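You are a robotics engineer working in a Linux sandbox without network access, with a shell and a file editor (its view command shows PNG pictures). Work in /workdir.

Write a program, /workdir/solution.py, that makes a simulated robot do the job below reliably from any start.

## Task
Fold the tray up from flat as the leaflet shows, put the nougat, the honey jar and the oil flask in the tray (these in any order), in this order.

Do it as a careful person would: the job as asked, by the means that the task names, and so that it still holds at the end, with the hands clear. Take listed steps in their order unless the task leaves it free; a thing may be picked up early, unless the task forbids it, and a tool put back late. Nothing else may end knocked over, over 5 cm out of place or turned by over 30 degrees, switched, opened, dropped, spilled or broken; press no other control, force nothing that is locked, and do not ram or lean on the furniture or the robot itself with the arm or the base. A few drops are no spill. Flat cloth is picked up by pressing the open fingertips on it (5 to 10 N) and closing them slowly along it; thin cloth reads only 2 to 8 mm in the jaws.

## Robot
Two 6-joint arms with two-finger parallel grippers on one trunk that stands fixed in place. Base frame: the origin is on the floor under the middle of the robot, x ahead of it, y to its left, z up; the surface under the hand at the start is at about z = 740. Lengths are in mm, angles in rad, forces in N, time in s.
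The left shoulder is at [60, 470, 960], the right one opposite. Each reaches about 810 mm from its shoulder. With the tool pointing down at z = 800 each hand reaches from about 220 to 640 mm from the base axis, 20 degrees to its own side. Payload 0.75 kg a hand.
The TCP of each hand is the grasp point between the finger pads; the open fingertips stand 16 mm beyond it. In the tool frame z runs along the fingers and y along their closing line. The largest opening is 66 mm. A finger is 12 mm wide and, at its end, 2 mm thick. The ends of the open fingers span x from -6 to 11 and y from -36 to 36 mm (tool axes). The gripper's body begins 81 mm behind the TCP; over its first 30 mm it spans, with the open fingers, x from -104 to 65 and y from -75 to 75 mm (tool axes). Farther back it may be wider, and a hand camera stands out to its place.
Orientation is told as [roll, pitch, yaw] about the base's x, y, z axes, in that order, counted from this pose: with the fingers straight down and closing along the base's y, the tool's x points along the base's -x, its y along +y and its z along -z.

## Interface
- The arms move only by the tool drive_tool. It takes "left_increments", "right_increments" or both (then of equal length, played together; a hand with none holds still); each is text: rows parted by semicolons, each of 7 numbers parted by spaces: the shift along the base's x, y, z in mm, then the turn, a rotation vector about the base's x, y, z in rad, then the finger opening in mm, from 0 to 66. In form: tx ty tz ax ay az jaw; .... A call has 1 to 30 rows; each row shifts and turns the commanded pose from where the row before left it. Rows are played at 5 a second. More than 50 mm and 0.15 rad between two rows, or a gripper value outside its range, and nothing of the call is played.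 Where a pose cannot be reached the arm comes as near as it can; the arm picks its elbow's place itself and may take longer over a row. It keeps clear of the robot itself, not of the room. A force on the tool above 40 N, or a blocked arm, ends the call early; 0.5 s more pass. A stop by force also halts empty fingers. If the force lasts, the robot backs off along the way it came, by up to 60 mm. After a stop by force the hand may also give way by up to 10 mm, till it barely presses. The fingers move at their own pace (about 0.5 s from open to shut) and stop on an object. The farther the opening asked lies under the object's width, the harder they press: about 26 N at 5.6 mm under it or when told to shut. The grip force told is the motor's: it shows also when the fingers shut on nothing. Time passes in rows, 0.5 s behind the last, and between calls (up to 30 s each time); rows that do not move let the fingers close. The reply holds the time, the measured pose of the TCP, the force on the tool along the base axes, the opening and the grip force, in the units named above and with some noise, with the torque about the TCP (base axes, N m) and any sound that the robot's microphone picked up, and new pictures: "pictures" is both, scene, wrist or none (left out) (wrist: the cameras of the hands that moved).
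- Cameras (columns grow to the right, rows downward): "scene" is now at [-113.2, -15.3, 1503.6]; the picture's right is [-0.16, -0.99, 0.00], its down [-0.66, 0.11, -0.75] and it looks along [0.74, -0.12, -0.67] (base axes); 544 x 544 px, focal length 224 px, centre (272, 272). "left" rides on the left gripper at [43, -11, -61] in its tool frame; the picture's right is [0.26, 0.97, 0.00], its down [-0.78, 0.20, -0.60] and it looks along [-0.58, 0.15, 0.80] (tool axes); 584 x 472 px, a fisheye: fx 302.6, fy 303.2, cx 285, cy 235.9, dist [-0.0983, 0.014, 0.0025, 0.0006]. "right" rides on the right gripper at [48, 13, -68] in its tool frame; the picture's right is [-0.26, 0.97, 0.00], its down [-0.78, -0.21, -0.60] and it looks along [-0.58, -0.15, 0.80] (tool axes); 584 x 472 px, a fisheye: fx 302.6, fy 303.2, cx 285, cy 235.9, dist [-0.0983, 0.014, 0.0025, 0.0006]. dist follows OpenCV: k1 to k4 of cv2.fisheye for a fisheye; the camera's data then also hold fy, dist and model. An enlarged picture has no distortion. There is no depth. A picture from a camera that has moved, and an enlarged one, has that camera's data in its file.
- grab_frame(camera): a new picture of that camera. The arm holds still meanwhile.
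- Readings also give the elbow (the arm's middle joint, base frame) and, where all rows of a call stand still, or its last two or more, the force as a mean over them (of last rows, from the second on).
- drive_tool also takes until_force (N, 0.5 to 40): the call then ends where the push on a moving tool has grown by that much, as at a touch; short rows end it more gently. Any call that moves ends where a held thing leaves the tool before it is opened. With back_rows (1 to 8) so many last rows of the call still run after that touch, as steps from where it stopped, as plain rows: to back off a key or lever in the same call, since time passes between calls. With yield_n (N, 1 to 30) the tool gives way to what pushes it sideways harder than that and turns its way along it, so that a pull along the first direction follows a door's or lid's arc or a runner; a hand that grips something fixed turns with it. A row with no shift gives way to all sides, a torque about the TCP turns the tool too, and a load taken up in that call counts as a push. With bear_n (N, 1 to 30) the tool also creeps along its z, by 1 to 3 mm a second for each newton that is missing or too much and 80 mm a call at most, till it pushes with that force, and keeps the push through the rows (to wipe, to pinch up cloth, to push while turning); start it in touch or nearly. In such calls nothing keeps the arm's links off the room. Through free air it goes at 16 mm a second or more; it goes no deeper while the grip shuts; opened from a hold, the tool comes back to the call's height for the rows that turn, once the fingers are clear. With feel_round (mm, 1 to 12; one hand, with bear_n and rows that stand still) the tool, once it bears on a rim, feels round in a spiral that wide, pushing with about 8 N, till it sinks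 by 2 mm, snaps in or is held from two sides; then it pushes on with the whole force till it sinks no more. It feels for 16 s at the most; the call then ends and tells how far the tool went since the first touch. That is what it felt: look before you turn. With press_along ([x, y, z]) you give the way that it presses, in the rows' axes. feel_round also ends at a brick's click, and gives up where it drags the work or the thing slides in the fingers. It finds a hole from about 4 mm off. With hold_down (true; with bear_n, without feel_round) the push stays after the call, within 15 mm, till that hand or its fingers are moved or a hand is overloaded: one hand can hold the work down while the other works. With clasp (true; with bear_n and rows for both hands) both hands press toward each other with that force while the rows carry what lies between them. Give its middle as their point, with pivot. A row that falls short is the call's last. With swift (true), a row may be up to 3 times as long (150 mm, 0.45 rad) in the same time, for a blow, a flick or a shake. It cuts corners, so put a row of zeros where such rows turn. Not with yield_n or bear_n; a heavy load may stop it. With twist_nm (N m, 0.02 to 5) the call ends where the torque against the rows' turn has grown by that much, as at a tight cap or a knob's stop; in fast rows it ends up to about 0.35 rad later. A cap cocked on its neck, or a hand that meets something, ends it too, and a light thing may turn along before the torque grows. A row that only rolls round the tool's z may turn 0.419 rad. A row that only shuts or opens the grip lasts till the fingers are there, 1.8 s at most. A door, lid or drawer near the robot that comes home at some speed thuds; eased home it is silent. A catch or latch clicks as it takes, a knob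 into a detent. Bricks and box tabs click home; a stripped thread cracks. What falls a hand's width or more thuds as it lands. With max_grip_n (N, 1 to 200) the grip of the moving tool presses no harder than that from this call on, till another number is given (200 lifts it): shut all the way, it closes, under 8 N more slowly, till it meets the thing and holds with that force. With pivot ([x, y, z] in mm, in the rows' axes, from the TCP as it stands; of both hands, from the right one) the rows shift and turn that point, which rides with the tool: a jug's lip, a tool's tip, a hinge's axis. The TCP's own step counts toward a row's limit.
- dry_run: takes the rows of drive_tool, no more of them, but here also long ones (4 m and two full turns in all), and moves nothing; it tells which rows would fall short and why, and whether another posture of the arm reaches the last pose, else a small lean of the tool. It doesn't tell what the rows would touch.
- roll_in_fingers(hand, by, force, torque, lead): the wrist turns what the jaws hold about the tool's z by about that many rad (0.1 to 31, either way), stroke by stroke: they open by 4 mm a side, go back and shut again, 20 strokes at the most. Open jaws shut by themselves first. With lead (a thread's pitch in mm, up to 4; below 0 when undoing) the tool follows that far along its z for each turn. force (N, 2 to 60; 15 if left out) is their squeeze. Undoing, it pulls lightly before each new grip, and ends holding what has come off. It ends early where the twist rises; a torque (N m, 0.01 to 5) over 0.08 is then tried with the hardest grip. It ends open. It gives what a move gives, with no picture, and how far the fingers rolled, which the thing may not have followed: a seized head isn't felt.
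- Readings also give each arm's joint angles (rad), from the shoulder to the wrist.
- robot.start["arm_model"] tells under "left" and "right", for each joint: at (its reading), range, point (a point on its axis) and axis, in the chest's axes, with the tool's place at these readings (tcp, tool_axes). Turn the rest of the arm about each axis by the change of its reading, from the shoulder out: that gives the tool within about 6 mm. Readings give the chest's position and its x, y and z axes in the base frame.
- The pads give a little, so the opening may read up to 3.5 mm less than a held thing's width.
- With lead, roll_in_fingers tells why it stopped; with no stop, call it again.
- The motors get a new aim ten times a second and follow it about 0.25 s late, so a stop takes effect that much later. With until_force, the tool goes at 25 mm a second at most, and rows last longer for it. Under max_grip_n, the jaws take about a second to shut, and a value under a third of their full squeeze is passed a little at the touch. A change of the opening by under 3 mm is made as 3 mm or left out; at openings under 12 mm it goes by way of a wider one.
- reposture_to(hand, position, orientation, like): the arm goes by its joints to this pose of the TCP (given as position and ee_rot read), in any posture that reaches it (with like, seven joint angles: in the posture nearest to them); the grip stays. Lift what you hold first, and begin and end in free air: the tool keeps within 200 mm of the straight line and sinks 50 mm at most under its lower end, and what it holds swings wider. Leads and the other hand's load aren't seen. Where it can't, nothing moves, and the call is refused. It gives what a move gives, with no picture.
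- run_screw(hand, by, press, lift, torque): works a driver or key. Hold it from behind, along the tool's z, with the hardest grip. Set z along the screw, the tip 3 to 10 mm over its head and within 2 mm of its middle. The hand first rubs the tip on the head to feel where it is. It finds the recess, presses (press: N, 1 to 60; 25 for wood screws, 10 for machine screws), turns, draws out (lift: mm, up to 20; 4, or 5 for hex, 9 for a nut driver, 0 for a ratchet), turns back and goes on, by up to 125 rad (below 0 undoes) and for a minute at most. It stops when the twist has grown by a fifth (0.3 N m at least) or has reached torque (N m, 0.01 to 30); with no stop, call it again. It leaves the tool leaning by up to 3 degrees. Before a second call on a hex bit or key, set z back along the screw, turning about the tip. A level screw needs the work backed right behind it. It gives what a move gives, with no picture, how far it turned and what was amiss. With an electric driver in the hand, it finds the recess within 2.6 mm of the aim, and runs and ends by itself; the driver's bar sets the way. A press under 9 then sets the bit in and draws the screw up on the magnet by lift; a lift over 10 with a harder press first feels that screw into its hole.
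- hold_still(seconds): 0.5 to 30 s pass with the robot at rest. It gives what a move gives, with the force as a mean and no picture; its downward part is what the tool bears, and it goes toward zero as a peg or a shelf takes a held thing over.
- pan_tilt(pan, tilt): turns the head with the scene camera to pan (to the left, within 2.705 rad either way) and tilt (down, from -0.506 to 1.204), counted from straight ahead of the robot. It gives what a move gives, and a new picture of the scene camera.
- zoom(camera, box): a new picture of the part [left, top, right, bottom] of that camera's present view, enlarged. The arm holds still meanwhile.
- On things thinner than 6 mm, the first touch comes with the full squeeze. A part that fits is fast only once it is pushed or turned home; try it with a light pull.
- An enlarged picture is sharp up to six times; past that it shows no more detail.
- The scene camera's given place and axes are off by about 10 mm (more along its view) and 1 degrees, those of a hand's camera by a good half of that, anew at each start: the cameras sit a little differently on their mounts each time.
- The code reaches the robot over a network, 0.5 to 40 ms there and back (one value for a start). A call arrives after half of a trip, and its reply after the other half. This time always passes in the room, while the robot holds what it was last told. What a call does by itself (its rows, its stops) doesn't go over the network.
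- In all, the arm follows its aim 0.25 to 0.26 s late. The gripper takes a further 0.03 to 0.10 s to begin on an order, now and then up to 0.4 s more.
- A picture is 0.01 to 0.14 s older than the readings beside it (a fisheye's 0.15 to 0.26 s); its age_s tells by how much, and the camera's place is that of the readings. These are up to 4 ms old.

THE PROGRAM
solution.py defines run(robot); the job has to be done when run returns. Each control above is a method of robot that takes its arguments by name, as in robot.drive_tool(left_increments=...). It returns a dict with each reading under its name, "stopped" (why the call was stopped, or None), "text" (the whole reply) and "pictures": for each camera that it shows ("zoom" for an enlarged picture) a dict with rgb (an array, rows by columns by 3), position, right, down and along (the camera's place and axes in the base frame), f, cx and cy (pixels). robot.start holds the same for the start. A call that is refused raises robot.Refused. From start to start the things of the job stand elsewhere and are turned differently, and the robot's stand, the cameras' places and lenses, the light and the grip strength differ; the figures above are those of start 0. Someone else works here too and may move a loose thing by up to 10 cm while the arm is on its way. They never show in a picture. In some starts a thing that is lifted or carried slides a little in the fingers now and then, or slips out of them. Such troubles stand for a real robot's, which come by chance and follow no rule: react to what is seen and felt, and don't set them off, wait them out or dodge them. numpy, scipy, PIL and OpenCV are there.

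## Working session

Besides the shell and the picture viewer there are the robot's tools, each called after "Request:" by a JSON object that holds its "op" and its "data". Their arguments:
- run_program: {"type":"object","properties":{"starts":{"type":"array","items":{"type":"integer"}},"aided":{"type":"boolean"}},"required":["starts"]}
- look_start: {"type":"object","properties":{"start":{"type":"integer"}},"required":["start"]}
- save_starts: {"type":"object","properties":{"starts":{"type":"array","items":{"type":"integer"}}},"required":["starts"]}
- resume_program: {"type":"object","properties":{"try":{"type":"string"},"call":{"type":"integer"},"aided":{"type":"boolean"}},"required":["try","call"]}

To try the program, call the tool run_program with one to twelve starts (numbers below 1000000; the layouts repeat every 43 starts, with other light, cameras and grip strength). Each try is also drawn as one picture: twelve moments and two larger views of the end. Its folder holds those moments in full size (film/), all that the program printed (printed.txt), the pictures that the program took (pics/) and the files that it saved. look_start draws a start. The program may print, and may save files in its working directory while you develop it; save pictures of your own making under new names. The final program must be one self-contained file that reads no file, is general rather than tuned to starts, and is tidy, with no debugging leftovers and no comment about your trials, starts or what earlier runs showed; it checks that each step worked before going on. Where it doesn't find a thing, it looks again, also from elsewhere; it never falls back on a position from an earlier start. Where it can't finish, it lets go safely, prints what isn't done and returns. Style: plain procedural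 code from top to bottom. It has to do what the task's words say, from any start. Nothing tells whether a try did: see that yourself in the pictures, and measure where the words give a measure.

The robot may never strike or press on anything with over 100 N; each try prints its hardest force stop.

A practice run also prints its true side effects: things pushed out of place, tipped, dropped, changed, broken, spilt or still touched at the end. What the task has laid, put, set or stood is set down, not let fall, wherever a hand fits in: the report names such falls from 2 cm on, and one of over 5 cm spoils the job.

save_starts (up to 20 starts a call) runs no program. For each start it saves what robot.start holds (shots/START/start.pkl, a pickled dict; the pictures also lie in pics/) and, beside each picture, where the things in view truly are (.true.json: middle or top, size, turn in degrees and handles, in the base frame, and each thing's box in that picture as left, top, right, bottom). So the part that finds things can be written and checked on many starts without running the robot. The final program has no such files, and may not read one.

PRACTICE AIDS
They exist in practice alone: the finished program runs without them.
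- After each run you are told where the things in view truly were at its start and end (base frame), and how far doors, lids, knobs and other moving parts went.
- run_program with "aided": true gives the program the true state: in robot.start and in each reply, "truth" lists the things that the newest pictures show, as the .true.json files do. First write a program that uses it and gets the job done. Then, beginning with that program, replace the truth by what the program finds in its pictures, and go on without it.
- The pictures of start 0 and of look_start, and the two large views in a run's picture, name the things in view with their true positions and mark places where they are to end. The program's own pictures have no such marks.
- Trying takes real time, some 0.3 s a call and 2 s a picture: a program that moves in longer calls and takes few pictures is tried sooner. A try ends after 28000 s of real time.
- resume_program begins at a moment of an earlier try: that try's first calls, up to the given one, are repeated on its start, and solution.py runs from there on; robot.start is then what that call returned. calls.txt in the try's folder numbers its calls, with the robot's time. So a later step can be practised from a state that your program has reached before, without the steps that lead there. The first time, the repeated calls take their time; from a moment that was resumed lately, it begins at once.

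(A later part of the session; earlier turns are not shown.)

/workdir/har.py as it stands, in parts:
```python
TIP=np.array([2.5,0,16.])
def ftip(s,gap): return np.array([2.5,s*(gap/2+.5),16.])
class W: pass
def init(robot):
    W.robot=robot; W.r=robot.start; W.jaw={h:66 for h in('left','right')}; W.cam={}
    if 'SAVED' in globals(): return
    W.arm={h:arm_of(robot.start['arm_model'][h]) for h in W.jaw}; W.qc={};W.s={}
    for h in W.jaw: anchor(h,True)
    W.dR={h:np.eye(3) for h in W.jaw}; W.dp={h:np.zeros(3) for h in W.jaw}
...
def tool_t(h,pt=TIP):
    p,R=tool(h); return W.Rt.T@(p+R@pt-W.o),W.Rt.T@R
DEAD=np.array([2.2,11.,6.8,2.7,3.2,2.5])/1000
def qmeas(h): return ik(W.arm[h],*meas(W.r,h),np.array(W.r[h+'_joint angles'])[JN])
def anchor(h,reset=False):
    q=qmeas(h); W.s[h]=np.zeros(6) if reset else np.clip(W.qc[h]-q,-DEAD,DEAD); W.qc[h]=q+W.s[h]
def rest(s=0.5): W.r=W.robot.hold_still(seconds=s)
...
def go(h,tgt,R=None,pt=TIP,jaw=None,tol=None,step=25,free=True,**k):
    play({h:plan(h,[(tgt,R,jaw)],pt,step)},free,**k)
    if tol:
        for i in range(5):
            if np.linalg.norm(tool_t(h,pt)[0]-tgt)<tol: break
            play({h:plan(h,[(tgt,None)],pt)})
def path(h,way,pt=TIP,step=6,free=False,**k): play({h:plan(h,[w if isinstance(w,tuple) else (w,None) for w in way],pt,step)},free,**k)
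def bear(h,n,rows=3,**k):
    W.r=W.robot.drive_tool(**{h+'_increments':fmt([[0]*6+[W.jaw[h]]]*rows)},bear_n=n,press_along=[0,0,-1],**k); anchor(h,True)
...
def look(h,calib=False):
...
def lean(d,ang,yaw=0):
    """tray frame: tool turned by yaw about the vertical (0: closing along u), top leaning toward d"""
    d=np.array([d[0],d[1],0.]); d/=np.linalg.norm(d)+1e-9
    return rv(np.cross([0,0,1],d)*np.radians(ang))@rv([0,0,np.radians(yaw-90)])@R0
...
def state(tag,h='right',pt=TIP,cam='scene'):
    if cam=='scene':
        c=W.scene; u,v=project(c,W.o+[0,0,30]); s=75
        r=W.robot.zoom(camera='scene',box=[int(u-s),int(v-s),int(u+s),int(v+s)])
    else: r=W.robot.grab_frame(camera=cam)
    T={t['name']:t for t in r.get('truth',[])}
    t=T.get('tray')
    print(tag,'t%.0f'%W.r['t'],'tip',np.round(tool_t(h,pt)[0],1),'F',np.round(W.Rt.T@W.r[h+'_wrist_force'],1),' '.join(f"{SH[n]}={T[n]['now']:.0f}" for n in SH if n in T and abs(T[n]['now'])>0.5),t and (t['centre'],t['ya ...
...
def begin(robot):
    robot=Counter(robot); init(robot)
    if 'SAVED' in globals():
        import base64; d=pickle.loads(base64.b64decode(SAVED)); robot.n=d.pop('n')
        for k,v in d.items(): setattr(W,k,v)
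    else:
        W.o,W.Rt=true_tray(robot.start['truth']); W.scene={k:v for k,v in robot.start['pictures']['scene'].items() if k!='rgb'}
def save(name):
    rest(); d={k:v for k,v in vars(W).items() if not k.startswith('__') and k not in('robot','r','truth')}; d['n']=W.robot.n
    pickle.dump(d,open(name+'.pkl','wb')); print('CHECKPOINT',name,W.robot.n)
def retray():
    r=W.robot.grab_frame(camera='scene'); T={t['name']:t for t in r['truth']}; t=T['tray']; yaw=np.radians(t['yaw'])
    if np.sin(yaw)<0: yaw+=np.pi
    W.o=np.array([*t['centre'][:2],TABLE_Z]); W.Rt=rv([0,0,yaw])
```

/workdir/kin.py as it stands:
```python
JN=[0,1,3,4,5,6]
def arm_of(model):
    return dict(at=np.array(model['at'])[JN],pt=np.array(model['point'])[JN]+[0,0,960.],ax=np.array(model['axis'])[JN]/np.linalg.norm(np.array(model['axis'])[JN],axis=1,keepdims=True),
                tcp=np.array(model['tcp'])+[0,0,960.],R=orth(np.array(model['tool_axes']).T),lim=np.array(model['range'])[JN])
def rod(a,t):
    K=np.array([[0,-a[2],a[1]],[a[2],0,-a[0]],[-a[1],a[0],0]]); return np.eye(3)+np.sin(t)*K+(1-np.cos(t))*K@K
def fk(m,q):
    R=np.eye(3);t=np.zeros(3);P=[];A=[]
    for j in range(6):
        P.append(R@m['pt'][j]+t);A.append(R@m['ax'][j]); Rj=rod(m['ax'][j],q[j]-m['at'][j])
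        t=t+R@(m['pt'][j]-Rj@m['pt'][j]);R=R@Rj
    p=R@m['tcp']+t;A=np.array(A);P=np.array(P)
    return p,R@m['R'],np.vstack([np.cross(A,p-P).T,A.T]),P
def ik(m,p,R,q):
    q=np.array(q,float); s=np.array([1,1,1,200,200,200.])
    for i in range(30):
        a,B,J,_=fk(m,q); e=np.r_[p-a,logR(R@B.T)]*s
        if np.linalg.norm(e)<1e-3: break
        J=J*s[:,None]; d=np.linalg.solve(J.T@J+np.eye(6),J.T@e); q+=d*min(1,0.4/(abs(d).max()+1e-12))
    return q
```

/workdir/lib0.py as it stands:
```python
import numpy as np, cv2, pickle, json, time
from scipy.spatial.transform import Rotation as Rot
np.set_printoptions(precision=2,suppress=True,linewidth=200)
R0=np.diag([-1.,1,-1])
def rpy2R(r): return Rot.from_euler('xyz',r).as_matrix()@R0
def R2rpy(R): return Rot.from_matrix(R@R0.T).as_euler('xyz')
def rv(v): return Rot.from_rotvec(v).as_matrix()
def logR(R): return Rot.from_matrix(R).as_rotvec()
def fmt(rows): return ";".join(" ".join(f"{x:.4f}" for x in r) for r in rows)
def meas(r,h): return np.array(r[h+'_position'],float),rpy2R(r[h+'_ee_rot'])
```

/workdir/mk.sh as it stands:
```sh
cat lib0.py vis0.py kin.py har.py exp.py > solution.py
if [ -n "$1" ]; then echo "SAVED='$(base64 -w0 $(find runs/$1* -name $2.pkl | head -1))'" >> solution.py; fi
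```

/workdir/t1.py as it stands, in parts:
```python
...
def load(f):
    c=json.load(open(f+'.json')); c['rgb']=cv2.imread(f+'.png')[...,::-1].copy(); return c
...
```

Request:
{"op": "resume_program", "data": {"try": "runs/011_start0", "call": 32, "aided": true}}

```text
start 0: the program ran to its end; ended at 79 s after 52 calls; force stops 0; side effects: wg tray is still touched; picture: runs/012_start0/film.png
truly, at the start (base frame, mm): tray middle [376.0, -76.0, 741.0], turned 94.0 degrees; nougat middle [436.0, 253.0, 756.0], turned -86.0 degrees; tray inside top [372.0, -76.0, 743.0], turned 94.0 degrees; honey jar middle [325.0, 243.0, 772.0], turned 64.0 degrees; oil flask middle [496.0, -496.0, 803.0], turned -166.0 degrees; tray right inner wall middle [361.0, 128.0, 741.0], turned to 0.0 degrees (shut 90.0, open 0.0); tray right wall top middle [363.0, 98.0, 741.0], turned to 0.0 degrees (shut 90.0, open 0.0); tray right outer wall middle [365.0, 69.0, 741.0], turned to 0.0 degrees (shut 90.0, open 0.0); tray right back ear middle [274.0, 62.0, 741.0], turned to 0.0 degrees (shut 90.0, open 0.0); tray right front ear middle [457.0, 75.0, 741.0], turned to 0.0 degrees (shut 90.0, open 0.0); tray back wall middle [283.0, -83.0, 741.0], turned to 0.0 degrees (shut 90.0, open 0.0); tray left back ear middle [294.0, -227.0, 741.0], turned to 0.0 degrees (shut 90.0, open 0.0); tray left outer wall middle [386.0, -221.0, 741.0], turned to 0.0 degrees (shut 90.0, open 0.0); tray front wall middle [468.0, -69.0, 741.0], turned to 0.0 degrees (shut 90.0, open 0.0); tray left wall top middle [388.0, -250.0, 741.0], turned to 0.0 degrees (shut 90.0, open 0.0); tray left inner wall middle [390.0, -280.0, 741.0], turned to 0.0 degrees (shut 90.0,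 open 0.0)
truly, at the end (base frame, mm): tray middle [384.0, -88.0, 741.0], turned 95.0 degrees; nougat middle [436.0, 253.0, 756.0], turned -86.0 degrees; tray inside top [380.0, -88.0, 743.0], turned 95.0 degrees; honey jar middle [325.0, 243.0, 772.0], turned 64.0 degrees; oil flask middle [496.0, -496.0, 803.0], turned -166.0 degrees; tray right outer wall middle [373.0, 57.0, 742.0], turned to 0.0 degrees (shut 90.0, open 0.0); tray back wall middle [292.0, -95.0, 742.0], turned to 0.2 degrees (shut 90.0, open 0.0); tray right wall top middle [370.0, 86.0, 742.0], turned to -0.0 degrees (shut 90.0, open 0.0); tray right front ear middle [464.0, 63.0, 742.0], turned to 0.0 degrees (shut 90.0, open 0.0); tray right back ear middle [281.0, 49.0, 742.0], turned to 0.0 degrees (shut 90.0, open 0.0); tray right inner wall middle [368.0, 116.0, 742.0], turned to -0.0 degrees (shut 90.0, open 0.0); tray left back ear middle [304.0, -239.0, 742.0], turned to 0.0 degrees (shut 90.0, open 0.0); tray front wall middle [477.0, -80.0, 742.0], turned to 0.0 degrees (shut 90.0, open 0.0); tray left outer wall middle [396.0, -232.0, 742.0], turned to 0.0 degrees (shut 90.0, open 0.0); tray left wall top middle [398.0, -262.0, 742.0], turned to -0.0 degrees (shut 90.0, open 0.0); tray left inner wall middle [401.0, -291.0, 742.0], turned to -0.0 degrees (shut 90.0, open 0.0)
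truly, parts that move: tray right inner wall turns from 90 (shut) to 0 (open) degrees: 0 at the start, 0 to 0 on the way, -0 at the end; tray right wall top turns from 90 (shut) to 0 (open) degrees: 0 at the start, 0 to 0 on the way, -0 at the end; tray right outer wall turns from 90 (shut) to 0 (open) degrees: 0 at the start, 0 to 0 on the way, 0 at the end; tray right back ear turns from 90 (shut) to 0 (open) degrees: 0 at the start, 0 to 0 on the way, 0 at the end; tray right front ear turns from 90 (shut) to 0 (open) degrees: 0 at the start, 0 to 0 on the way, 0 at the end; tray back wall turns from 90 (shut) to 0 (open) degrees: 0 at the start, 0 to 0.2 on the way, 0.2 at the end; tray left back ear turns from 90 (shut) to 0 (open) degrees: 0 at the start, 0 to 0 on the way, 0 at the end; tray left outer wall turns from 90 (shut) to 0 (open) degrees: 0 at the start, 0 to 0.1 on the way, 0 at the end
held t31 tip [82.7 -5.3  2.4] F [11.8  7.3 24.4]  ([381.0, -84.0, 741.0], 94.0, 0)
look right dp [ 1.64 -2.26 -3.48] dR [-1.73 -0.72  3.55] 105 0.08
above t33 tip [-40.3 129.    5. ] F [-5.  2.  1.]  ([382.0, -85.0, 741.0], 94.0, 0)
down t37 tip [-38.4 124.4   1.1] F [ 3.2 -1.7 -2.3]  ([382.0, -86.0, 741.0], 94.0, 0)
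in t39 tip [-39.1 118.4  -0.2] F [-4.   4.9  2.2]  ([383.0, -86.0, 741.0], 94.0, 0)
arc t40 tip [-39.8 113.7   6.1] F [-1.  -0.1 -4.3]  ([383.0, -86.0, 741.0], 95.0, 0)
arc t41 tip [-40.1 112.1  12.6] F [-1.3  0.4 -4.1]  ([384.0, -86.0, 741.0], 95.0, 0)
arc t42 tip [-39.2 110.6  17.9] F [ 0.6 -0.3 -5.1]  ([384.0, -87.0, 741.0], 95.0, 0)
arc t43 tip [-39.9 108.8  22.9] F [-0.1  0.7 -4.8]  ([384.0, -87.0, 741.0], 95.0, 0)
arc t44 tip [-39.8 106.   28.1] F [ 0.2  0.4 -4.3]  ([384.0, -87.0, 741.0], 95.0, 0)
arc t46 tip [-39.5 100.9  32.7] F [-0.6  0.6 -3.9]  ([384.0, -87.0, 741.0], 95.0, 0)
push t47 tip [-39.6  82.1  32. ] F [-4.5  3.4  1.1]  ([384.0, -87.0, 741.0], 95.0, 0)
  back t49 tip [-39.2 116.6  27.3] F [ 5.1 -3.3 -3. ]  ([384.0, -87.0, 741.0], 95.0, 0)
push t51 tip [-40.3  67.1  32.5] F [-2.8  3.9  1.4]  ([384.0, -87.0, 741.0], 95.0, 0)
  back t53 tip [-38.9 115.1  26.9] F [ 4.9 -3.1 -2.8]  ([384.0, -87.0, 741.0], 95.0, 0)
push t56 tip [-38.6  55.5  33.1] F [-3.6  4.1  0.7]  ([384.0, -87.0, 741.0], 95.0, 0)
  back t59 tip [-39.1 113.8  29. ] F [ 4.  -3.7 -3.5]  ([384.0, -87.0, 741.0], 95.0, 0)
push t62 tip [-40.3  46.4  30.9] F [-4.1  3.6  0.7]  ([384.0, -87.0, 741.0], 95.0, 0)
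  back t65 tip [-40.1 114.4  27.9] F [ 4.2 -3.2 -3.3]  ([384.0, -87.0, 741.0], 95.0, 0)
push t68 tip [-39.3  37.3  31.5] F [-3.8  5.2  0.6]  ([384.0, -88.0, 741.0], 95.0, 0)
  back t72 tip [-39.2 115.9  26.3] F [ 4.5 -3.7 -3.4]  ([384.0, -88.0, 741.0], 95.0, 0)
push t75 tip [-38.5  26.   32.7] F [-3.8  4.2  0.8]  ([384.0, -88.0, 741.0], 95.0, 0)
  back t79 tip [-38.  113.4  30.6] F [ 4.3 -3.7 -2.7]  ([384.0, -88.0, 741.0], 95.0, 0)
```

```bash
cd /workdir; cat > exp.py <<'E'
def run(robot):
    begin(robot); log=[]; h='right'
    go('left',[250,0,250],lean([0,1],0))
    for P,R in(([-290,20,20],lean([0,1],0)),([-280,20,20],lean([-1,0],35,90))):
        go(h,[-280,20,120],R,jaw=0); go(h,P,R)
        W.r=robot.drive_tool(right_increments=fmt([[0,0,-3,0,0,0,0]]*12),until_force=6); rest()
        p,Rc=meas(W.r,h); p0=p.copy()
        for d in [[0,0,-6],[0,0,-12],[0,0,-18],[10,0,-18],[20,0,-18],[30,0,-18],[10,0,-18],[-10,0,-18],[-20,0,-18],[-30,0,-18],[0,0,-18],[0,6,-18],[0,12,-18],[0,0,-18],[0,-6,-18],[0,-12,-18],[0,0,-18],[0,0,-10],[0,0,0],[0,0,10]]:
            W.r=robot.drive_tool(right_increments=fmt([[*((p0+d-p)/2),0,0,0,0]]*2)); p=p0+d
            if W.r['stopped']: print('stopped',d); break
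            rest(0.8); log.append((p,Rc,{k:v for k,v in W.r.items() if k not in('pictures','truth','text')}))
        anchor(h,True); go(h,[-280,20,120],R)
    pickle.dump((log,robot.start['arm_model']),open('log.pkl','wb'))
E
sh mk.sh
```

```text
(no output)
```

Request:
{"op": "run_program", "data": {"starts": [0], "aided": true}}

```text
start 0: the program ran to its end; ended at 32 s after 21 calls; force stops 2, the hardest at 50 N; side effects: none; picture: runs/013_start0/film.png
truly, at the start (base frame, mm): tray middle [376.0, -76.0, 741.0], turned 94.0 degrees; nougat middle [436.0, 253.0, 756.0], turned -86.0 degrees; tray inside top [372.0, -76.0, 743.0], turned 94.0 degrees; honey jar middle [325.0, 243.0, 772.0], turned 64.0 degrees; oil flask middle [496.0, -496.0, 803.0], turned -166.0 degrees; tray right inner wall middle [361.0, 128.0, 741.0], turned to 0.0 degrees (shut 90.0, open 0.0); tray right wall top middle [363.0, 98.0, 741.0], turned to 0.0 degrees (shut 90.0, open 0.0); tray right outer wall middle [365.0, 69.0, 741.0], turned to 0.0 degrees (shut 90.0, open 0.0); tray right back ear middle [274.0, 62.0, 741.0], turned to 0.0 degrees (shut 90.0, open 0.0); tray right front ear middle [457.0, 75.0, 741.0], turned to 0.0 degrees (shut 90.0, open 0.0); tray back wall middle [283.0, -83.0, 741.0], turned to 0.0 degrees (shut 90.0, open 0.0); tray left back ear middle [294.0, -227.0, 741.0], turned to 0.0 degrees (shut 90.0, open 0.0); tray left outer wall middle [386.0, -221.0, 741.0], turned to 0.0 degrees (shut 90.0, open 0.0); tray front wall middle [468.0, -69.0, 741.0], turned to 0.0 degrees (shut 90.0, open 0.0); tray left wall top middle [388.0, -250.0, 741.0], turned to 0.0 degrees (shut 90.0, open 0.0); tray left inner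 wall middle [390.0, -280.0, 741.0], turned to 0.0 degrees (shut 90.0, open 0.0)
truly, at the end (base frame, mm): tray middle [376.0, -76.0, 741.0], turned 94.0 degrees; nougat middle [436.0, 253.0, 756.0], turned -86.0 degrees; tray inside top [372.0, -76.0, 743.0], turned 94.0 degrees; honey jar middle [325.0, 243.0, 772.0], turned 64.0 degrees; oil flask middle [496.0, -496.0, 803.0], turned -166.0 degrees; tray left inner wall middle [390.0, -280.0, 741.0], turned to 0.0 degrees (shut 90.0, open 0.0); tray left wall top middle [388.0, -250.0, 741.0], turned to 0.0 degrees (shut 90.0, open 0.0); tray left outer wall middle [386.0, -221.0, 741.0], turned to 0.0 degrees (shut 90.0, open 0.0); tray left back ear middle [294.0, -227.0, 741.0], turned to 0.0 degrees (shut 90.0, open 0.0); tray left front ear middle [477.0, -214.0, 741.0], turned to 0.0 degrees (shut 90.0, open 0.0); tray right inner wall middle [361.0, 128.0, 741.0], turned to 0.0 degrees (shut 90.0, open 0.0); tray right wall top middle [363.0, 98.0, 741.0], turned to 0.0 degrees (shut 90.0, open 0.0); tray right outer wall middle [365.0, 69.0, 741.0], turned to 0.0 degrees (shut 90.0, open 0.0); tray right front ear middle [457.0, 75.0, 741.0], turned to 0.0 degrees (shut 90.0, open 0.0); tray right back ear middle [274.0, 62.0, 741.0], turned to 0.0 degrees (shut 90.0, open 0.0); tray back wall middle [283.0, -83.0, 741.0], turned to 0.0 degrees (shut 90.0, open 0.0)
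truly, parts that move: tray right inner wall turns from 90 (shut) to 0 (open) degrees: 0 at the start, 0 to 0 on the way, 0 at the end; tray right wall top turns from 90 (shut) to 0 (open) degrees: 0 at the start, 0 to 0 on the way, 0 at the end; tray right outer wall turns from 90 (shut) to 0 (open) degrees: 0 at the start, 0 to 0 on the way, 0 at the end; tray right back ear turns from 90 (shut) to 0 (open) degrees: 0 at the start, 0 to 0 on the way, 0 at the end; tray right front ear turns from 90 (shut) to 0 (open) degrees: 0 at the start, 0 to 0 on the way, 0 at the end; tray back wall turns from 90 (shut) to 0 (open) degrees: 0 at the start, 0 to 0 on the way, 0 at the end; tray left back ear turns from 90 (shut) to 0 (open) degrees: 0 at the start, 0 to 0 on the way, 0 at the end; tray left outer wall turns from 90 (shut) to 0 (open) degrees: 0 at the start, 0 to 0 on the way, 0 at the end
stopped [0, 0, -18]
stopped [0, 0, -18]
```

```bash
cd /workdir; cat > t7.py <<'E'
exec(open('lib0.py').read()); exec(open('vis0.py').read()); exec(open('kin.py').read())
import glob
np.set_printoptions(precision=1)
log,am=pickle.load(open(sorted(glob.glob('runs/*/**/log.pkl',recursive=True))[-1],'rb')); h='right'; m=arm_of(am[h]);E=[];T=[]
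for pc,Rc,r in log:
    q=np.array(r[h+'_joint angles'])[JN];p,R=meas(r,h);J=fk(m,q)[2].copy();J[:3]/=1000
    e=(ik(m,pc,Rc,q)-ik(m,p,R,q))*1000; F=np.array(r[h+'_wrist_force']); t=-J.T@np.r_[F,np.cross(R@[.0025,0,.016],F)]
    E.append(e);T.append(t); print((pc-p),'F',F,'e',e,'tau',t)
E=np.array(E);T=np.array(T)
print([round(1000/np.polyfit(T[:,j],E[:,j],1)[0],1) for j in range(6)],[round(np.corrcoef(T[:,j],E[:,j])[0,1],2) for j in range(6)])
E
python3 t7.py | sed 's/  */ /g'
```

```text
[-0.2 0.1 -5.7] F [-5.3 -2.4 17.8] e [ 0.2 17.8 -1.4 0.9 -14.5 -0.5] tau [ 0.2 4.5 -0. 0.1 -1.4 0. ]
[ -0.3 0.3 -11.1] F [-11.3 -3. 36.5] e [ 0.7 34.8 -2.9 1.3 -29. -0.4] tau [-0.2 9.3 -0. -0.1 -2.8 0. ]
[-0.2 0.1 -5.7] F [-7.4 -2.6 16.9] e [ 2.7 16. -0.5 12.1 -14.4 -12.1] tau [-0. 3.7 -1.4 0.2 -2.4 -0. ]
[ -0.4 0.4 -11.5] F [-12.8 -5.7 31.3] e [ 8.3 32.4 -5.1 14.1 -27.6 -15.8] tau [ 0.3 7. -2.2 0.3 -4.2 -0. ]
[np.float64(104.4), np.float64(273.9), np.float64(1140.6), np.float64(28.0), np.float64(197.0), np.float64(2.2)] [np.float64(0.62), np.float64(0.96), np.float64(0.47), np.float64(0.9), np.float64(0.75), np.float64(0.99)]
```

```bash
cd /workdir; python3 - <<'E'
s=open('exp.py').read()
a=s.index('for d in [[');b=s.index(']]:',a)+3
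s=s[:a]+"for d in [[0,0,-5],[5,0,-5],[10,0,-5],[15,0,-5],[20,0,-5],[5,0,-5],[-5,0,-5],[-10,0,-5],[-15,0,-5],[-20,0,-5],[0,0,-5],[0,3,-5],[0,6,-4],[0,0,-5],[0,-3,-5],[0,-6,-5],[0,-9,-5],[0,0,-5],[0,0,0],[0,0,10]]:"+s[b:]
open('exp.py','w').write(s)
E
sh mk.sh
```

```text
(no output)
```

Request:
{"op": "run_program", "data": {"starts": [0], "aided": true}}

```text
start 0: the program ran to its end; ended at 39 s after 27 calls; force stops 2, the hardest at 41 N; side effects: none; picture: runs/014_start0/film.png
truly, at the start (base frame, mm): tray middle [376.0, -76.0, 741.0], turned 94.0 degrees; nougat middle [436.0, 253.0, 756.0], turned -86.0 degrees; tray inside top [372.0, -76.0, 743.0], turned 94.0 degrees; honey jar middle [325.0, 243.0, 772.0], turned 64.0 degrees; oil flask middle [496.0, -496.0, 803.0], turned -166.0 degrees; tray right inner wall middle [361.0, 128.0, 741.0], turned to 0.0 degrees (shut 90.0, open 0.0); tray right wall top middle [363.0, 98.0, 741.0], turned to 0.0 degrees (shut 90.0, open 0.0); tray right outer wall middle [365.0, 69.0, 741.0], turned to 0.0 degrees (shut 90.0, open 0.0); tray right back ear middle [274.0, 62.0, 741.0], turned to 0.0 degrees (shut 90.0, open 0.0); tray right front ear middle [457.0, 75.0, 741.0], turned to 0.0 degrees (shut 90.0, open 0.0); tray back wall middle [283.0, -83.0, 741.0], turned to 0.0 degrees (shut 90.0, open 0.0); tray left back ear middle [294.0, -227.0, 741.0], turned to 0.0 degrees (shut 90.0, open 0.0); tray left outer wall middle [386.0, -221.0, 741.0], turned to 0.0 degrees (shut 90.0, open 0.0); tray front wall middle [468.0, -69.0, 741.0], turned to 0.0 degrees (shut 90.0, open 0.0); tray left wall top middle [388.0, -250.0, 741.0], turned to 0.0 degrees (shut 90.0, open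 0.0); tray left inner wall middle [390.0, -280.0, 741.0], turned to 0.0 degrees (shut 90.0, open 0.0)
truly, at the end (base frame, mm): tray middle [376.0, -76.0, 741.0], turned 94.0 degrees; nougat middle [436.0, 253.0, 756.0], turned -86.0 degrees; tray inside top [372.0, -76.0, 743.0], turned 94.0 degrees; honey jar middle [325.0, 243.0, 772.0], turned 64.0 degrees; oil flask middle [496.0, -496.0, 803.0], turned -166.0 degrees; tray left inner wall middle [390.0, -280.0, 741.0], turned to 0.0 degrees (shut 90.0, open 0.0); tray left wall top middle [388.0, -250.0, 741.0], turned to 0.0 degrees (shut 90.0, open 0.0); tray left outer wall middle [386.0, -221.0, 741.0], turned to 0.0 degrees (shut 90.0, open 0.0); tray left back ear middle [294.0, -227.0, 741.0], turned to 0.0 degrees (shut 90.0, open 0.0); tray left front ear middle [477.0, -214.0, 741.0], turned to 0.0 degrees (shut 90.0, open 0.0); tray right inner wall middle [361.0, 128.0, 741.0], turned to 0.0 degrees (shut 90.0, open 0.0); tray right wall top middle [363.0, 98.0, 741.0], turned to 0.0 degrees (shut 90.0, open 0.0); tray right outer wall middle [365.0, 69.0, 741.0], turned to 0.0 degrees (shut 90.0, open 0.0); tray right front ear middle [457.0, 75.0, 741.0], turned to 0.0 degrees (shut 90.0, open 0.0); tray right back ear middle [274.0, 62.0, 741.0], turned to 0.0 degrees (shut 90.0, open 0.0); tray back wall middle [283.0, -83.0, 741.0], turned to 0.0 degrees (shut 90.0, open 0.0)
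truly, parts that move: tray right inner wall turns from 90 (shut) to 0 (open) degrees: 0 at the start, 0 to 0 on the way, 0 at the end; tray right wall top turns from 90 (shut) to 0 (open) degrees: 0 at the start, 0 to 0 on the way, 0 at the end; tray right outer wall turns from 90 (shut) to 0 (open) degrees: 0 at the start, 0 to 0 on the way, 0 at the end; tray right back ear turns from 90 (shut) to 0 (open) degrees: 0 at the start, 0 to 0 on the way, 0 at the end; tray right front ear turns from 90 (shut) to 0 (open) degrees: 0 at the start, 0 to 0 on the way, 0 at the end; tray back wall turns from 90 (shut) to 0 (open) degrees: 0 at the start, 0 to 0 on the way, 0 at the end; tray left back ear turns from 90 (shut) to 0 (open) degrees: 0 at the start, 0 to 0 on the way, 0 at the end; tray left outer wall turns from 90 (shut) to 0 (open) degrees: 0 at the start, 0 to 0 on the way, 0 at the end
stopped [15, 0, -5]
stopped [20, 0, -5]
```

```bash
cd /workdir; python3 t7.py | sed 's/  */ /g; s/np.float64//g'
```

```text
[-0.2 0.1 -4.8] F [-4.4 -2.1 14. ] e [ 0.5 14.3 0.3 0. -14.6 0.5] tau [ 0.2 3.5 -0.2 0.1 -1.1 0. ]
[ 4.6 0. -4.6] F [-12.9 -3.3 20.3] e [ -5. 17.5 -8.5 2.3 -20.7 -6.8] tau [-0.3 3.7 -3.2 -0.1 -3. 0. ]
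[ 9.4 0. -4.4] F [-18.3 -3.3 27.7] e [ -8.2 20.7 -17.3 -0.8 -26.9 -5.4] tau [-0.8 5. -4.5 -0.3 -4.3 0. ]
[-0.2 0. -4.8] F [-5.2 -2.9 13.6] e [ 0.6 15.7 -3.3 7.4 -6.6 -9.5] tau [ 0.3 3.1 -0.8 0.1 -1.7 -0. ]
[ 4.5 0. -4.8] F [-11.9 -4.5 19.4] e [ 3. 17.7 -13.8 7.7 -12.4 -9.2] tau [ 0.1 3.5 -3.1 0.7 -3. -0. ]
[ 9.4 -0.3 -4.6] F [-16.9 -6.3 23.6] e [ 3.9 19.5 -24.4 8.8 -17.5 -8.8] tau [ 0. 3.7 -4.9 1.2 -4. -0. ]
[13.3 -0.5 -4.5] F [-23.7 -8.8 28.3] e [ 4.5 18.2 -26.7 19.6 -29.2 -15.7] tau [ 0.1 3.7 -7.4 2. -5.2 -0.1]
[(96.5), (351.9), (253.5), (128.7), (222.4), (6.3)] [(0.82), (0.77), (0.96), (0.93), (0.82), (0.82)]
```

```bash
cd /workdir; cat > exp.py <<'E'
KP=np.array([120,265,227,100,150,60.])
def run(robot):
    begin(robot); log=[]; h='right'
    go('left',[250,0,250],lean([0,1],0))
    for P,R in(([-290,20,20],lean([0,1],0)),([-280,20,20],lean([-1,0],35,90))):
        go(h,[-280,20,120],R,jaw=0); go(h,P,R)
        W.r=robot.drive_tool(right_increments=fmt([[0,0,-3,0,0,0,0]]*12),until_force=6); rest()
        p,Rc=meas(W.r,h); q0=qmeas(h); m=W.arm[h]; J=fk(m,q0)[2].copy(); J[:3]/=1000
        for a in [None]+list(np.radians(np.arange(0,720,67))):
            F=np.array([0,0,-18.]) if a is None else np.array([11*np.cos(a),11*np.sin(a),-18])
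            p1,R1=fk(m,q0+J.T@np.r_[F,np.cross(Rc@TIP/1000,F)]/KP)[:2]
            W.r=robot.drive_tool(right_increments=fmt([[*((p1-p)/2),*(logR(R1@Rc.T)/2),0]]*2)); p,Rc=p1,R1
            if W.r['stopped']: print('stopped',F); break
            rest(0.8); log.append((p,Rc,{k:v for k,v in W.r.items() if k not in('pictures','truth','text')}))
        W.r=robot.drive_tool(right_increments=fmt([[0,0,10,0,0,0,0]]*2))
        anchor(h,True); go(h,[-280,20,120],R)
    pickle.dump((log,robot.start['arm_model']),open('log.pkl','wb'))
E
sh mk.sh
```

```text
(no output)
```

Request:
{"op": "run_program", "data": {"starts": [0], "aided": true}}

```text
start 0: the program ran to its end; ended at 77 s after 61 calls; force stops 0; side effects: none; picture: runs/015_start0/film.png
truly, at the start (base frame, mm): tray middle [376.0, -76.0, 741.0], turned 94.0 degrees; nougat middle [436.0, 253.0, 756.0], turned -86.0 degrees; tray inside top [372.0, -76.0, 743.0], turned 94.0 degrees; honey jar middle [325.0, 243.0, 772.0], turned 64.0 degrees; oil flask middle [496.0, -496.0, 803.0], turned -166.0 degrees; tray right inner wall middle [361.0, 128.0, 741.0], turned to 0.0 degrees (shut 90.0, open 0.0); tray right wall top middle [363.0, 98.0, 741.0], turned to 0.0 degrees (shut 90.0, open 0.0); tray right outer wall middle [365.0, 69.0, 741.0], turned to 0.0 degrees (shut 90.0, open 0.0); tray right back ear middle [274.0, 62.0, 741.0], turned to 0.0 degrees (shut 90.0, open 0.0); tray right front ear middle [457.0, 75.0, 741.0], turned to 0.0 degrees (shut 90.0, open 0.0); tray back wall middle [283.0, -83.0, 741.0], turned to 0.0 degrees (shut 90.0, open 0.0); tray left back ear middle [294.0, -227.0, 741.0], turned to 0.0 degrees (shut 90.0, open 0.0); tray left outer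 wall middle [386.0, -221.0, 741.0], turned to 0.0 degrees (shut 90.0, open 0.0); tray front wall middle [468.0, -69.0, 741.0], turned to 0.0 degrees (shut 90.0, open 0.0); tray left wall top middle [388.0, -250.0, 741.0], turned to 0.0 degrees (shut 90.0, open 0.0); tray left inner wall middle [390.0, -280.0, 741.0], turned to 0.0 degrees (shut 90.0, open 0.0)
truly, at the end (base frame, mm): tray middle [376.0, -76.0, 741.0], turned 94.0 degrees; nougat middle [436.0, 253.0, 756.0], turned -86.0 degrees; tray inside top [372.0, -76.0, 743.0], turned 94.0 degrees; honey jar middle [325.0, 243.0, 772.0], turned 64.0 degrees; oil flask middle [496.0, -496.0, 803.0], turned -166.0 degrees; tray left inner wall middle [390.0, -280.0, 741.0], turned to 0.0 degrees (shut 90.0, open 0.0); tray left wall top middle [388.0, -250.0, 741.0], turned to 0.0 degrees (shut 90.0, open 0.0); tray left outer wall middle [386.0, -221.0, 741.0], turned to 0.0 degrees (shut 90.0, open 0.0); tray left back ear middle [294.0, -227.0, 741.0], turned to 0.0 degrees (shut 90.0, open 0.0); tray left front ear middle [477.0, -214.0, 741.0], turned to 0.0 degrees (shut 90.0, open 0.0); tray right inner wall middle [361.0, 128.0, 741.0], turned to 0.0 degrees (shut 90.0, open 0.0); tray right wall top middle [363.0, 98.0, 741.0], turned to 0.0 degrees (shut 90.0, open 0.0); tray right outer wall middle [365.0, 69.0, 741.0], turned to 0.0 degrees (shut 90.0, open 0.0); tray right front ear middle [457.0, 75.0, 741.0], turned to 0.0 degrees (shut 90.0, open 0.0); tray right back ear middle [274.0, 62.0, 741.0], turned to 0.0 degrees (shut 90.0, open 0.0); tray back wall middle [283.0, -83.0, 741.0], turned to 0.0 degrees (shut 90.0, open 0.0)
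truly, parts that move: tray right inner wall turns from 90 (shut) to 0 (open) degrees: 0 at the start, 0 to 0 on the way, 0 at the end; tray right wall top turns from 90 (shut) to 0 (open) degrees: 0 at the start, 0 to 0 on the way, 0 at the end; tray right outer wall turns from 90 (shut) to 0 (open) degrees: 0 at the start, 0 to 0 on the way, 0 at the end; tray right back ear turns from 90 (shut) to 0 (open) degrees: 0 at the start, 0 to 0 on the way, 0 at the end; tray right front ear turns from 90 (shut) to 0 (open) degrees: 0 at the start, 0 to 0 on the way, 0 at the end; tray back wall turns from 90 (shut) to 0 (open) degrees: 0 at the start, 0 to 0 on the way, 0 at the end; tray left back ear turns from 90 (shut) to 0 (open) degrees: 0 at the start, 0 to 0 on the way, 0 at the end; tray left outer wall turns from 90 (shut) to 0 (open) degrees: 0 at the start, 0 to 0 on the way, 0 at the end
```

```bash
cd /workdir; python3 t7.py | sed 's/  */ /g; s/np.float64//g' | cut -d']' -f2-
```

```text
 F [ 3.2 0.7 16.1] e [ 0.1 21.6 11.2 0.3 1.7 -0.2] tau [ 0.1 6. 4. 0. 0.6 -0. ]
 F [-9.4 -1.2 8.7] e [ -8.9 13. -10.2 -3.5 -14. -0.2] tau [-0.6 0.8 -3.1 -0.2 -2.1 0. ]
 F [-4.1 -5.8 17.3] e [22.2 15.4 -3.1 10.2 -8.9 -0.3] tau [ 1.4 4.4 -0. 0.5 -1.3 0. ]
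 F [ 6.2 -3.6 18.5] e [25.4 24.8 23. 14.6 5.4 -3.7] tau [1.7 7.1 5.1 0.6 0.9 0. ]
 F [11. 5.7 19.1] e [-2.4 29.6 35.4 2.2 14.4 -3.6] tau [-0.7 8.9 8.6 -0.3 2.5 -0. ]
 F [ 3.9 7.7 11.7] e [-28.3 23.1 21.3 -8.3 1.2 -2.6] tau [-2. 5.1 4.6 -0.7 1.2 -0. ]
 F [-7.5 2.4 15. ] e [-22.2 13.5 -3.5 -0.3 -14. -7.5] tau [-1.5 3.5 -0.8 -0.5 -1.5 -0. ]
 F [-7.8 -6. 12. ] e [ 12.9 12.1 -6.6 4.2 -18.5 3.9] tau [ 1.1 1.9 -2.5 0.4 -2.1 0. ]
 F [ 5.7 -4. 15.1] e [27.1 21.3 13.5 19.6 -1.9 -6. ] tau [1.8 5.8 4.3 0.7 0.8 0. ]
 F [14.6 1.8 17.1] e [ 9.8 30.4 31.6 8.6 16.3 -2.6] tau [ 0.9 8.7 9.4 0.3 3. -0. ]
 F [10.1 8.4 19.2] e [-24.1 28.2 25.2 2.6 14.7 -13.8] tau [-1.6 8.9 8.7 -0.6 2.5 -0. ]
 F [-2.6 6.1 18. ] e [-29.9 18.1 1.1 -1.8 -2.5 -9.6] tau [-2.1 5.7 2.4 -0.8 -0.2 -0. ]
 F [-0.9 1.3 18. ] e [-1.2 21.2 9.2 -6.9 -9.8 -3.3] tau [-0.5 5.3 1.5 -0.9 -2.1 -0. ]
 F [-14.7 -1.3 18.1] e [-13. 12.5 -11.6 8.7 -19.4 -7.8] tau [-1.3 2.4 -4.6 0.8 -3.7 -0. ]
 F [-3.5 -8. 17.9] e [20.5 18.3 1.3 6.5 -5. -4. ] tau [ 2.1 4.8 0.5 0.2 -1.3 -0. ]
 F [10.6 -5.1 13.5] e [ 25.8 31.9 16.7 -19.8 13.2 10.3] tau [ 2.8 6.5 6.3 -1.5 0.8 0. ]
 F [11. 3.9 13.7] e [ -1.9 33.4 21.1 -32.8 5.3 10.7] tau [ 0. 6.6 6.4 -2.3 -0.4 0. ]
 F [-0.6 5.2 15.9] e [-31. 24.5 5.3 -18.2 -11.8 -2.1] tau [-1.7 4.8 1.4 -1.2 -2.3 -0. ]
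 F [-11.3 1.6 18.3] e [-25.1 15.4 -12.5 1.8 -17.6 -7.1] tau [-1.8 3.2 -3.1 0.2 -3.6 -0. ]
 F [-9. -5.2 18.4] e [ 7.3 17.7 -8.6 9.6 -5.3 -7.2] tau [ 0.6 3.8 -1.9 0.5 -2.4 -0. ]
 F [ 5.8 -6.8 13.6] e [28.8 26.5 12.5 -8.7 6.6 6.6] tau [ 2.8 5.5 4.2 -0.8 0.3 0. ]
 F [ 9.1 1.6 15.3] e [ 11.4 32. 26.4 -24.8 4.9 10.3] tau [ 0.5 6.7 5.7 -2. -0.5 0. ]
 F [ 3.5 4.8 17.2] e [-21.6 26.4 15. -25.1 -9.8 3.3] tau [-1.1 6. 3.4 -1.7 -1.9 0. ]
 F [-12.1 5.2 18.3] e [-30.5 16.7 -7.1 -6.3 -19.7 -3.9] tau [-3. 3. -3.5 -0. -4.2 -0. ]
 [(0.97), (0.85), (0.97), (0.95), (0.92), (0.8)]
```

```bash
cd /workdir; python3 - <<'E'
s=open('har.py').read()
a=s.index('def anchor('); b=s.index('def bear(')
new='''KP=np.array([78,275,255,65,160,40.])
def anchor(h,reset=False):
    q=qmeas(h); W.s[h]=np.zeros(6) if reset else np.clip(W.qv[h]+W.s[h]+W.l[h]-q,-DEAD,DEAD); W.qv[h]=q; W.l[h]=np.zeros(6); W.F[h]=np.zeros(3)
def rest(s=0.5): W.r=W.robot.hold_still(seconds=s)
def to_read(h,P,R,pt):
    Rw=W.Rt@R; tip=W.o+W.Rt@np.array(P,float)+Rw@(TIP-pt); Rr=W.dR[h].T@Rw
    return tip-W.dp[h]-Rr@TIP,Rr
def aim(h,pt=TIP):
    p,R=fk(W.arm[h],W.qv[h])[:2]; Rt=W.dR[h]@R
    return W.Rt.T@(p+R@TIP+W.dp[h]+Rt@(pt-TIP)-W.o),W.Rt.T@Rt
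def wp(P=None,R=None,jaw=None,F=None,n=1): return dict(P=P,R=R,jaw=jaw,F=F,n=n)
def plan(h,way,pt=TIP,step=25,astep=0.09):
    P,R=aim(h,pt); out=[]; jaw=W.jaw[h]; F=W.F[h]
    for w in way:
        if not isinstance(w,dict): w=wp(w)
        P1=P if w['P'] is None else np.array(w['P'],float); R1=R if w['R'] is None else w['R']; j1=jaw if w['jaw'] is None else w['jaw']; F1=F if w['F'] is None else np.array(w['F'],float); r=logR(R1@R.T)
        n=int(max(w['n'],np.ceil(np.linalg.norm(P1-P)/step),np.ceil(np.linalg.norm(r)/astep)))
        out+=[(P+(P1-P)*i/n,rv(r*i/n)@R,j1,F+(F1-F)*i/n,pt) for i in range(1,n+1)]; P,R,jaw,F=P1,R1,j1,F1
    return out
def play(plans,free=True,**k):
    n=max(len(p) for p in plans.values()); rows={}
    for h,pl in plans.items():
        m=W.arm[h]; s=W.s[h].copy(); q=W.qv[h]; p0,A0=fk(m,q+s+W.l[h])[:2]; rows[h]=[]
        for i in range(n):
            P,R,jaw,F,pt=pl[min(i,len(pl)-1)]; q1=ik(m,*to_read(h,P,R,pt),q); s=np.clip(s+12*(q1-q),-DEAD,DEAD); q=q1
            _,A,J,_=fk(m,q); Fw=W.Rt@F; l=J.T@np.r_[Fw,np.cross(A@pt,Fw)]/1000/KP
            p1,A1=fk(m,q+s+l)[:2]; rows[h].append([*(p1-p0),*logR(A1@A0.T),jaw]); p0,A0=p1,A1
        if (q<m['lim'][:,0]).any() or (q>m['lim'][:,1]).any(): print('  LIMIT',h,q)
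        W.qv[h]=q; W.s[h]=s; W.l[h]=l; W.F[h]=F; W.jaw[h]=jaw
    for i in range(0,n,30):
        W.r=W.robot.drive_tool(**{h+'_increments':fmt(r[i:i+30]) for h,r in rows.items()},**k)
        if W.r['stopped']: print('  stopped',W.r['stopped']); break
    for h in plans:
        if W.r['stopped'] or 'bear_n' in k: anchor(h,True)
        elif free: anchor(h)
def go(h,tgt,R=None,pt=TIP,jaw=None,tol=None,step=25,free=True,**k):
    play({h:plan(h,[wp(tgt,R,jaw,[0,0,0])],pt,step)},free,**k)
    if tol:
        for i in range(5):
            if np.linalg.norm(tool_t(h,pt)[0]-tgt)<tol: break
            play({h:plan(h,[wp(tgt)],pt)})
def path(h,way,pt=TIP,step=6,free=False,**k): play({h:plan(h,way,pt,step)},free,**k)
def hold(h,z=3,N=20,pt=TIP):
    P=tool_t(h,pt)[0]; path(h,[wp([P[0],P[1],z],n=2),wp(F=[0,0,-N],n=2)],pt,3)
'''
s=s[:a]+new+s[b:]
s=s.replace("W.qc={};W.s={}","W.qv={};W.s={};W.l={};W.F={}")
open('har.py','w').write(s)
E
cat > exp.py <<'E'
def run(robot):
    begin(robot)
    L,Rr='left','right'
    go(Rr,[-250,0,250],lean([0,1],0))
    go(L,[20,50,80],lean([0,1],0)); look(L,True)
    go(L,[80,0,30],lean([1,0],25),jaw=0); look(L)
    go(L,[80,0,7],tol=1.5)
    hold(L); state('held',L)
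    go(Rr,[-160,50,90],lean([0,1],0)); look(Rr,True); retray()
    R=rv([np.radians(-12),0,0])@lean([-1,0],8,90)
    s=np.sign(R[1,1]); pt=ftip(s,66); u=-50
    go(Rr,[u,132,40],R,pt); look(Rr)
    go(Rr,[u,128,6],R,pt); look(Rr); state('above',Rr,pt)
    go(Rr,[u,124,1.3],None,pt,tol=0.8); state('down',Rr,pt)
    save('edge')
    path(Rr,[[u,119,1.0],wp(F=[0,-5,0],n=3)],pt,3); state('in',Rr,pt)
    arc=[wp([u,66.5+52.5*np.cos(a),1+52.5*np.sin(a)],F=[0,-5*np.cos(a),-5*np.sin(a)+2]) for a in np.radians(np.arange(0,46,5))]
    for k in range(3):
        path(Rr,arc[3*k+1:3*k+4],pt); state('arc',Rr,pt)
    for v in(80,66,55,45,35,25):
        path(Rr,[wp([u,v,33],F=[0,0,0])],pt); state('push',Rr,pt)
        path(Rr,[[u,115,28]],pt,15,free=True); state('  back',Rr,pt)
E
sh mk.sh
```

```text
(no output)
```

Request:
{"op": "run_program", "data": {"starts": [0], "aided": true}}

```text
start 0: the program ran to its end; ended at 61 s after 65 calls; force stops 0; side effects: wg tray is still touched; picture: runs/016_start0/film.png
truly, at the start (base frame, mm): tray middle [376.0, -76.0, 741.0], turned 94.0 degrees; nougat middle [436.0, 253.0, 756.0], turned -86.0 degrees; tray inside top [372.0, -76.0, 743.0], turned 94.0 degrees; honey jar middle [325.0, 243.0, 772.0], turned 64.0 degrees; oil flask middle [496.0, -496.0, 803.0], turned -166.0 degrees; tray right inner wall middle [361.0, 128.0, 741.0], turned to 0.0 degrees (shut 90.0, open 0.0); tray right wall top middle [363.0, 98.0, 741.0], turned to 0.0 degrees (shut 90.0, open 0.0); tray right outer wall middle [365.0, 69.0, 741.0], turned to 0.0 degrees (shut 90.0, open 0.0); tray right back ear middle [274.0, 62.0, 741.0], turned to 0.0 degrees (shut 90.0, open 0.0); tray right front ear middle [457.0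, 75.0, 741.0], turned to 0.0 degrees (shut 90.0, open 0.0); tray back wall middle [283.0, -83.0, 741.0], turned to 0.0 degrees (shut 90.0, open 0.0); tray left back ear middle [294.0, -227.0, 741.0], turned to 0.0 degrees (shut 90.0, open 0.0); tray left outer wall middle [386.0, -221.0, 741.0], turned to 0.0 degrees (shut 90.0, open 0.0); tray front wall middle [468.0, -69.0, 741.0], turned to 0.0 degrees (shut 90.0, open 0.0); tray left wall top middle [388.0, -250.0, 741.0], turned to 0.0 degrees (shut 90.0, open 0.0); tray left inner wall middle [390.0, -280.0, 741.0], turned to 0.0 degrees (shut 90.0, open 0.0)
truly, at the end (base frame, mm): tray middle [377.0, -76.0, 741.0], turned 95.0 degrees; nougat middle [436.0, 253.0, 756.0], turned -86.0 degrees; tray inside top [373.0, -77.0, 743.0], turned 95.0 degrees; honey jar middle [325.0, 243.0, 772.0], turned 64.0 degrees; oil flask middle [496.0, -496.0, 803.0], turned -166.0 degrees; tray right outer wall middle [365.0, 68.0, 742.0], turned to 0.0 degrees (shut 90.0, open 0.0); tray back wall middle [284.0, -84.0, 741.0], turned to 0.0 degrees (shut 90.0, open 0.0); tray right wall top middle [363.0, 98.0, 742.0], turned to -0.0 degrees (shut 90.0, open 0.0); tray right front ear middle [457.0, 75.0, 742.0], turned to 0.0 degrees (shut 90.0, open 0.0); tray left back ear middle [297.0, -228.0, 742.0], turned to 0.0 degrees (shut 90.0, open 0.0); tray right back ear middle [274.0, 60.0, 742.0], turned to 0.0 degrees (shut 90.0, open 0.0); tray right inner wall middle [361.0, 127.0, 742.0], turned to -0.0 degrees (shut 90.0, open 0.0); tray front wall middle [470.0, -69.0, 742.0], turned to 0.0 degrees (shut 90.0, open 0.0); tray left outer wall middle [388.0, -221.0, 742.0], turned to 0.0 degrees (shut 90.0,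 open 0.0); tray left wall top middle [391.0, -251.0, 742.0], turned to -0.0 degrees (shut 90.0, open 0.0); tray left inner wall middle [393.0, -280.0, 742.0], turned to -0.0 degrees (shut 90.0, open 0.0)
truly, parts that move: tray right inner wall turns from 90 (shut) to 0 (open) degrees: 0 at the start, 0 to 0 on the way, -0 at the end; tray right wall top turns from 90 (shut) to 0 (open) degrees: 0 at the start, 0 to 0 on the way, -0 at the end; tray right outer wall turns from 90 (shut) to 0 (open) degrees: 0 at the start, 0 to 0 on the way, 0 at the end; tray right back ear turns from 90 (shut) to 0 (open) degrees: 0 at the start, 0 to 0 on the way, 0 at the end; tray right front ear turns from 90 (shut) to 0 (open) degrees: 0 at the start, 0 to 0 on the way, 0 at the end; tray back wall turns from 90 (shut) to 0 (open) degrees: 0 at the start, 0 to 0 on the way, 0 at the end; tray left back ear turns from 90 (shut) to 0 (open) degrees: 0 at the start, 0 to 0 on the way, 0 at the end; tray left outer wall turns from 90 (shut) to 0 (open) degrees: 0 at the start, 0 to 0 on the way, 0 at the end
cam left [ 57.77 -20.73 -77.76] 57
look left dp [-3.08 -2.6  -0.73] dR [-1.74  1.26 -1.79] 165 0.2
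look left dp [ 3.27 -2.47  2.14] dR [-1.07 -0.4  -0.08] 89 0.1
held t14 tip [80.2 -0.5  1.9] F [ 4.1  2.5 23.5]  ([376.0, -76.0, 741.0], 94.0, 0)
cam right [ 46.31  16.32 -65.88] 67
look right dp [ 2.28 -1.98 -0.71] dR [-1.69  0.04  3.53] 97 0.23
look right dp [ 3.11 -3.32 -3.19] dR [-1.73 -0.78  3.58] 118 0.07
look right dp [ 2.99 -3.48 -3.36] dR [-1.76 -0.71  3.61] 106 0.08
above t25 tip [-52.2 127.6   4.7] F [-1.6  0.5  2.3]  ([376.0, -76.0, 741.0], 94.0, 0)
down t29 tip [-50.1 124.7   0.6] F [ 3.6 -2.3 -5.2]  ([376.0, -76.0, 741.0], 94.0, 0)
CHECKPOINT edge 33
in t32 tip [-50.3 117.5   2.1] F [-3.5  7.4  1.1]  ([377.0, -76.0, 741.0], 95.0, 0)
arc t33 tip [-51.2 107.   16.6] F [ 0.4  0.2 -5.1]  ([377.0, -76.0, 741.0], 95.0, 0)
arc t34 tip [-52.7 103.2  28. ] F [-0.1  1.1 -4. ]  ([377.0, -76.0, 741.0], 95.0, 0)
arc t35 tip [-52.7  96.9  37.4] F [ 0.9 -0.6 -3.4]  ([377.0, -76.0, 741.0], 95.0, 0)
push t37 tip [-49.6  80.7  33.6] F [-3.3  2.8  2.4]  ([377.0, -76.0, 741.0], 95.0, 0)
  back t38 tip [-49.3 115.   28.8] F [ 4.5 -3.5 -2.8]  ([377.0, -76.0, 741.0], 95.0, 0)
push t40 tip [-50.1  65.6  31.6] F [-4.1  3.3  0.3]  ([377.0, -76.0, 741.0], 95.0, 0)
  back t42 tip [-49.8 113.3  27.7] F [ 5.1 -3.6 -2.8]  ([377.0, -76.0, 741.0], 95.0, 0)
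push t44 tip [-49.4  56.3  32.2] F [-3.7  3.4  1.5]  ([377.0, -76.0, 741.0], 95.0, 0)
  back t46 tip [-49.8 115.7  26.9] F [ 4.5 -2.6 -3.4]  ([377.0, -76.0, 741.0], 95.0, 0)
push t49 tip [-49.8  46.1  32. ] F [-4.6  3.5  0.9]  ([377.0, -76.0, 741.0], 95.0, 0)
  back t50 tip [-48.7 115.4  27.9] F [ 4.5 -3.  -3.8]  ([377.0, -76.0, 741.0], 95.0, 0)
push t54 tip [-49.9  36.3  31.5] F [-3.8  3.9  0.5]  ([377.0, -76.0, 741.0], 95.0, 0)
  back t56 tip [-49.6 115.6  27.1] F [ 4.6 -2.9 -3. ]  ([377.0, -76.0, 741.0], 95.0, 0)
push t59 tip [-48.9  26.6  30.5] F [-3.   4.1  0.7]  ([377.0, -76.0, 741.0], 95.0, 0)
  back t61 tip [-48.3 115.4  27.5] F [ 4.9 -3.9 -2.8]  ([377.0, -76.0, 741.0], 95.0, 0)
```

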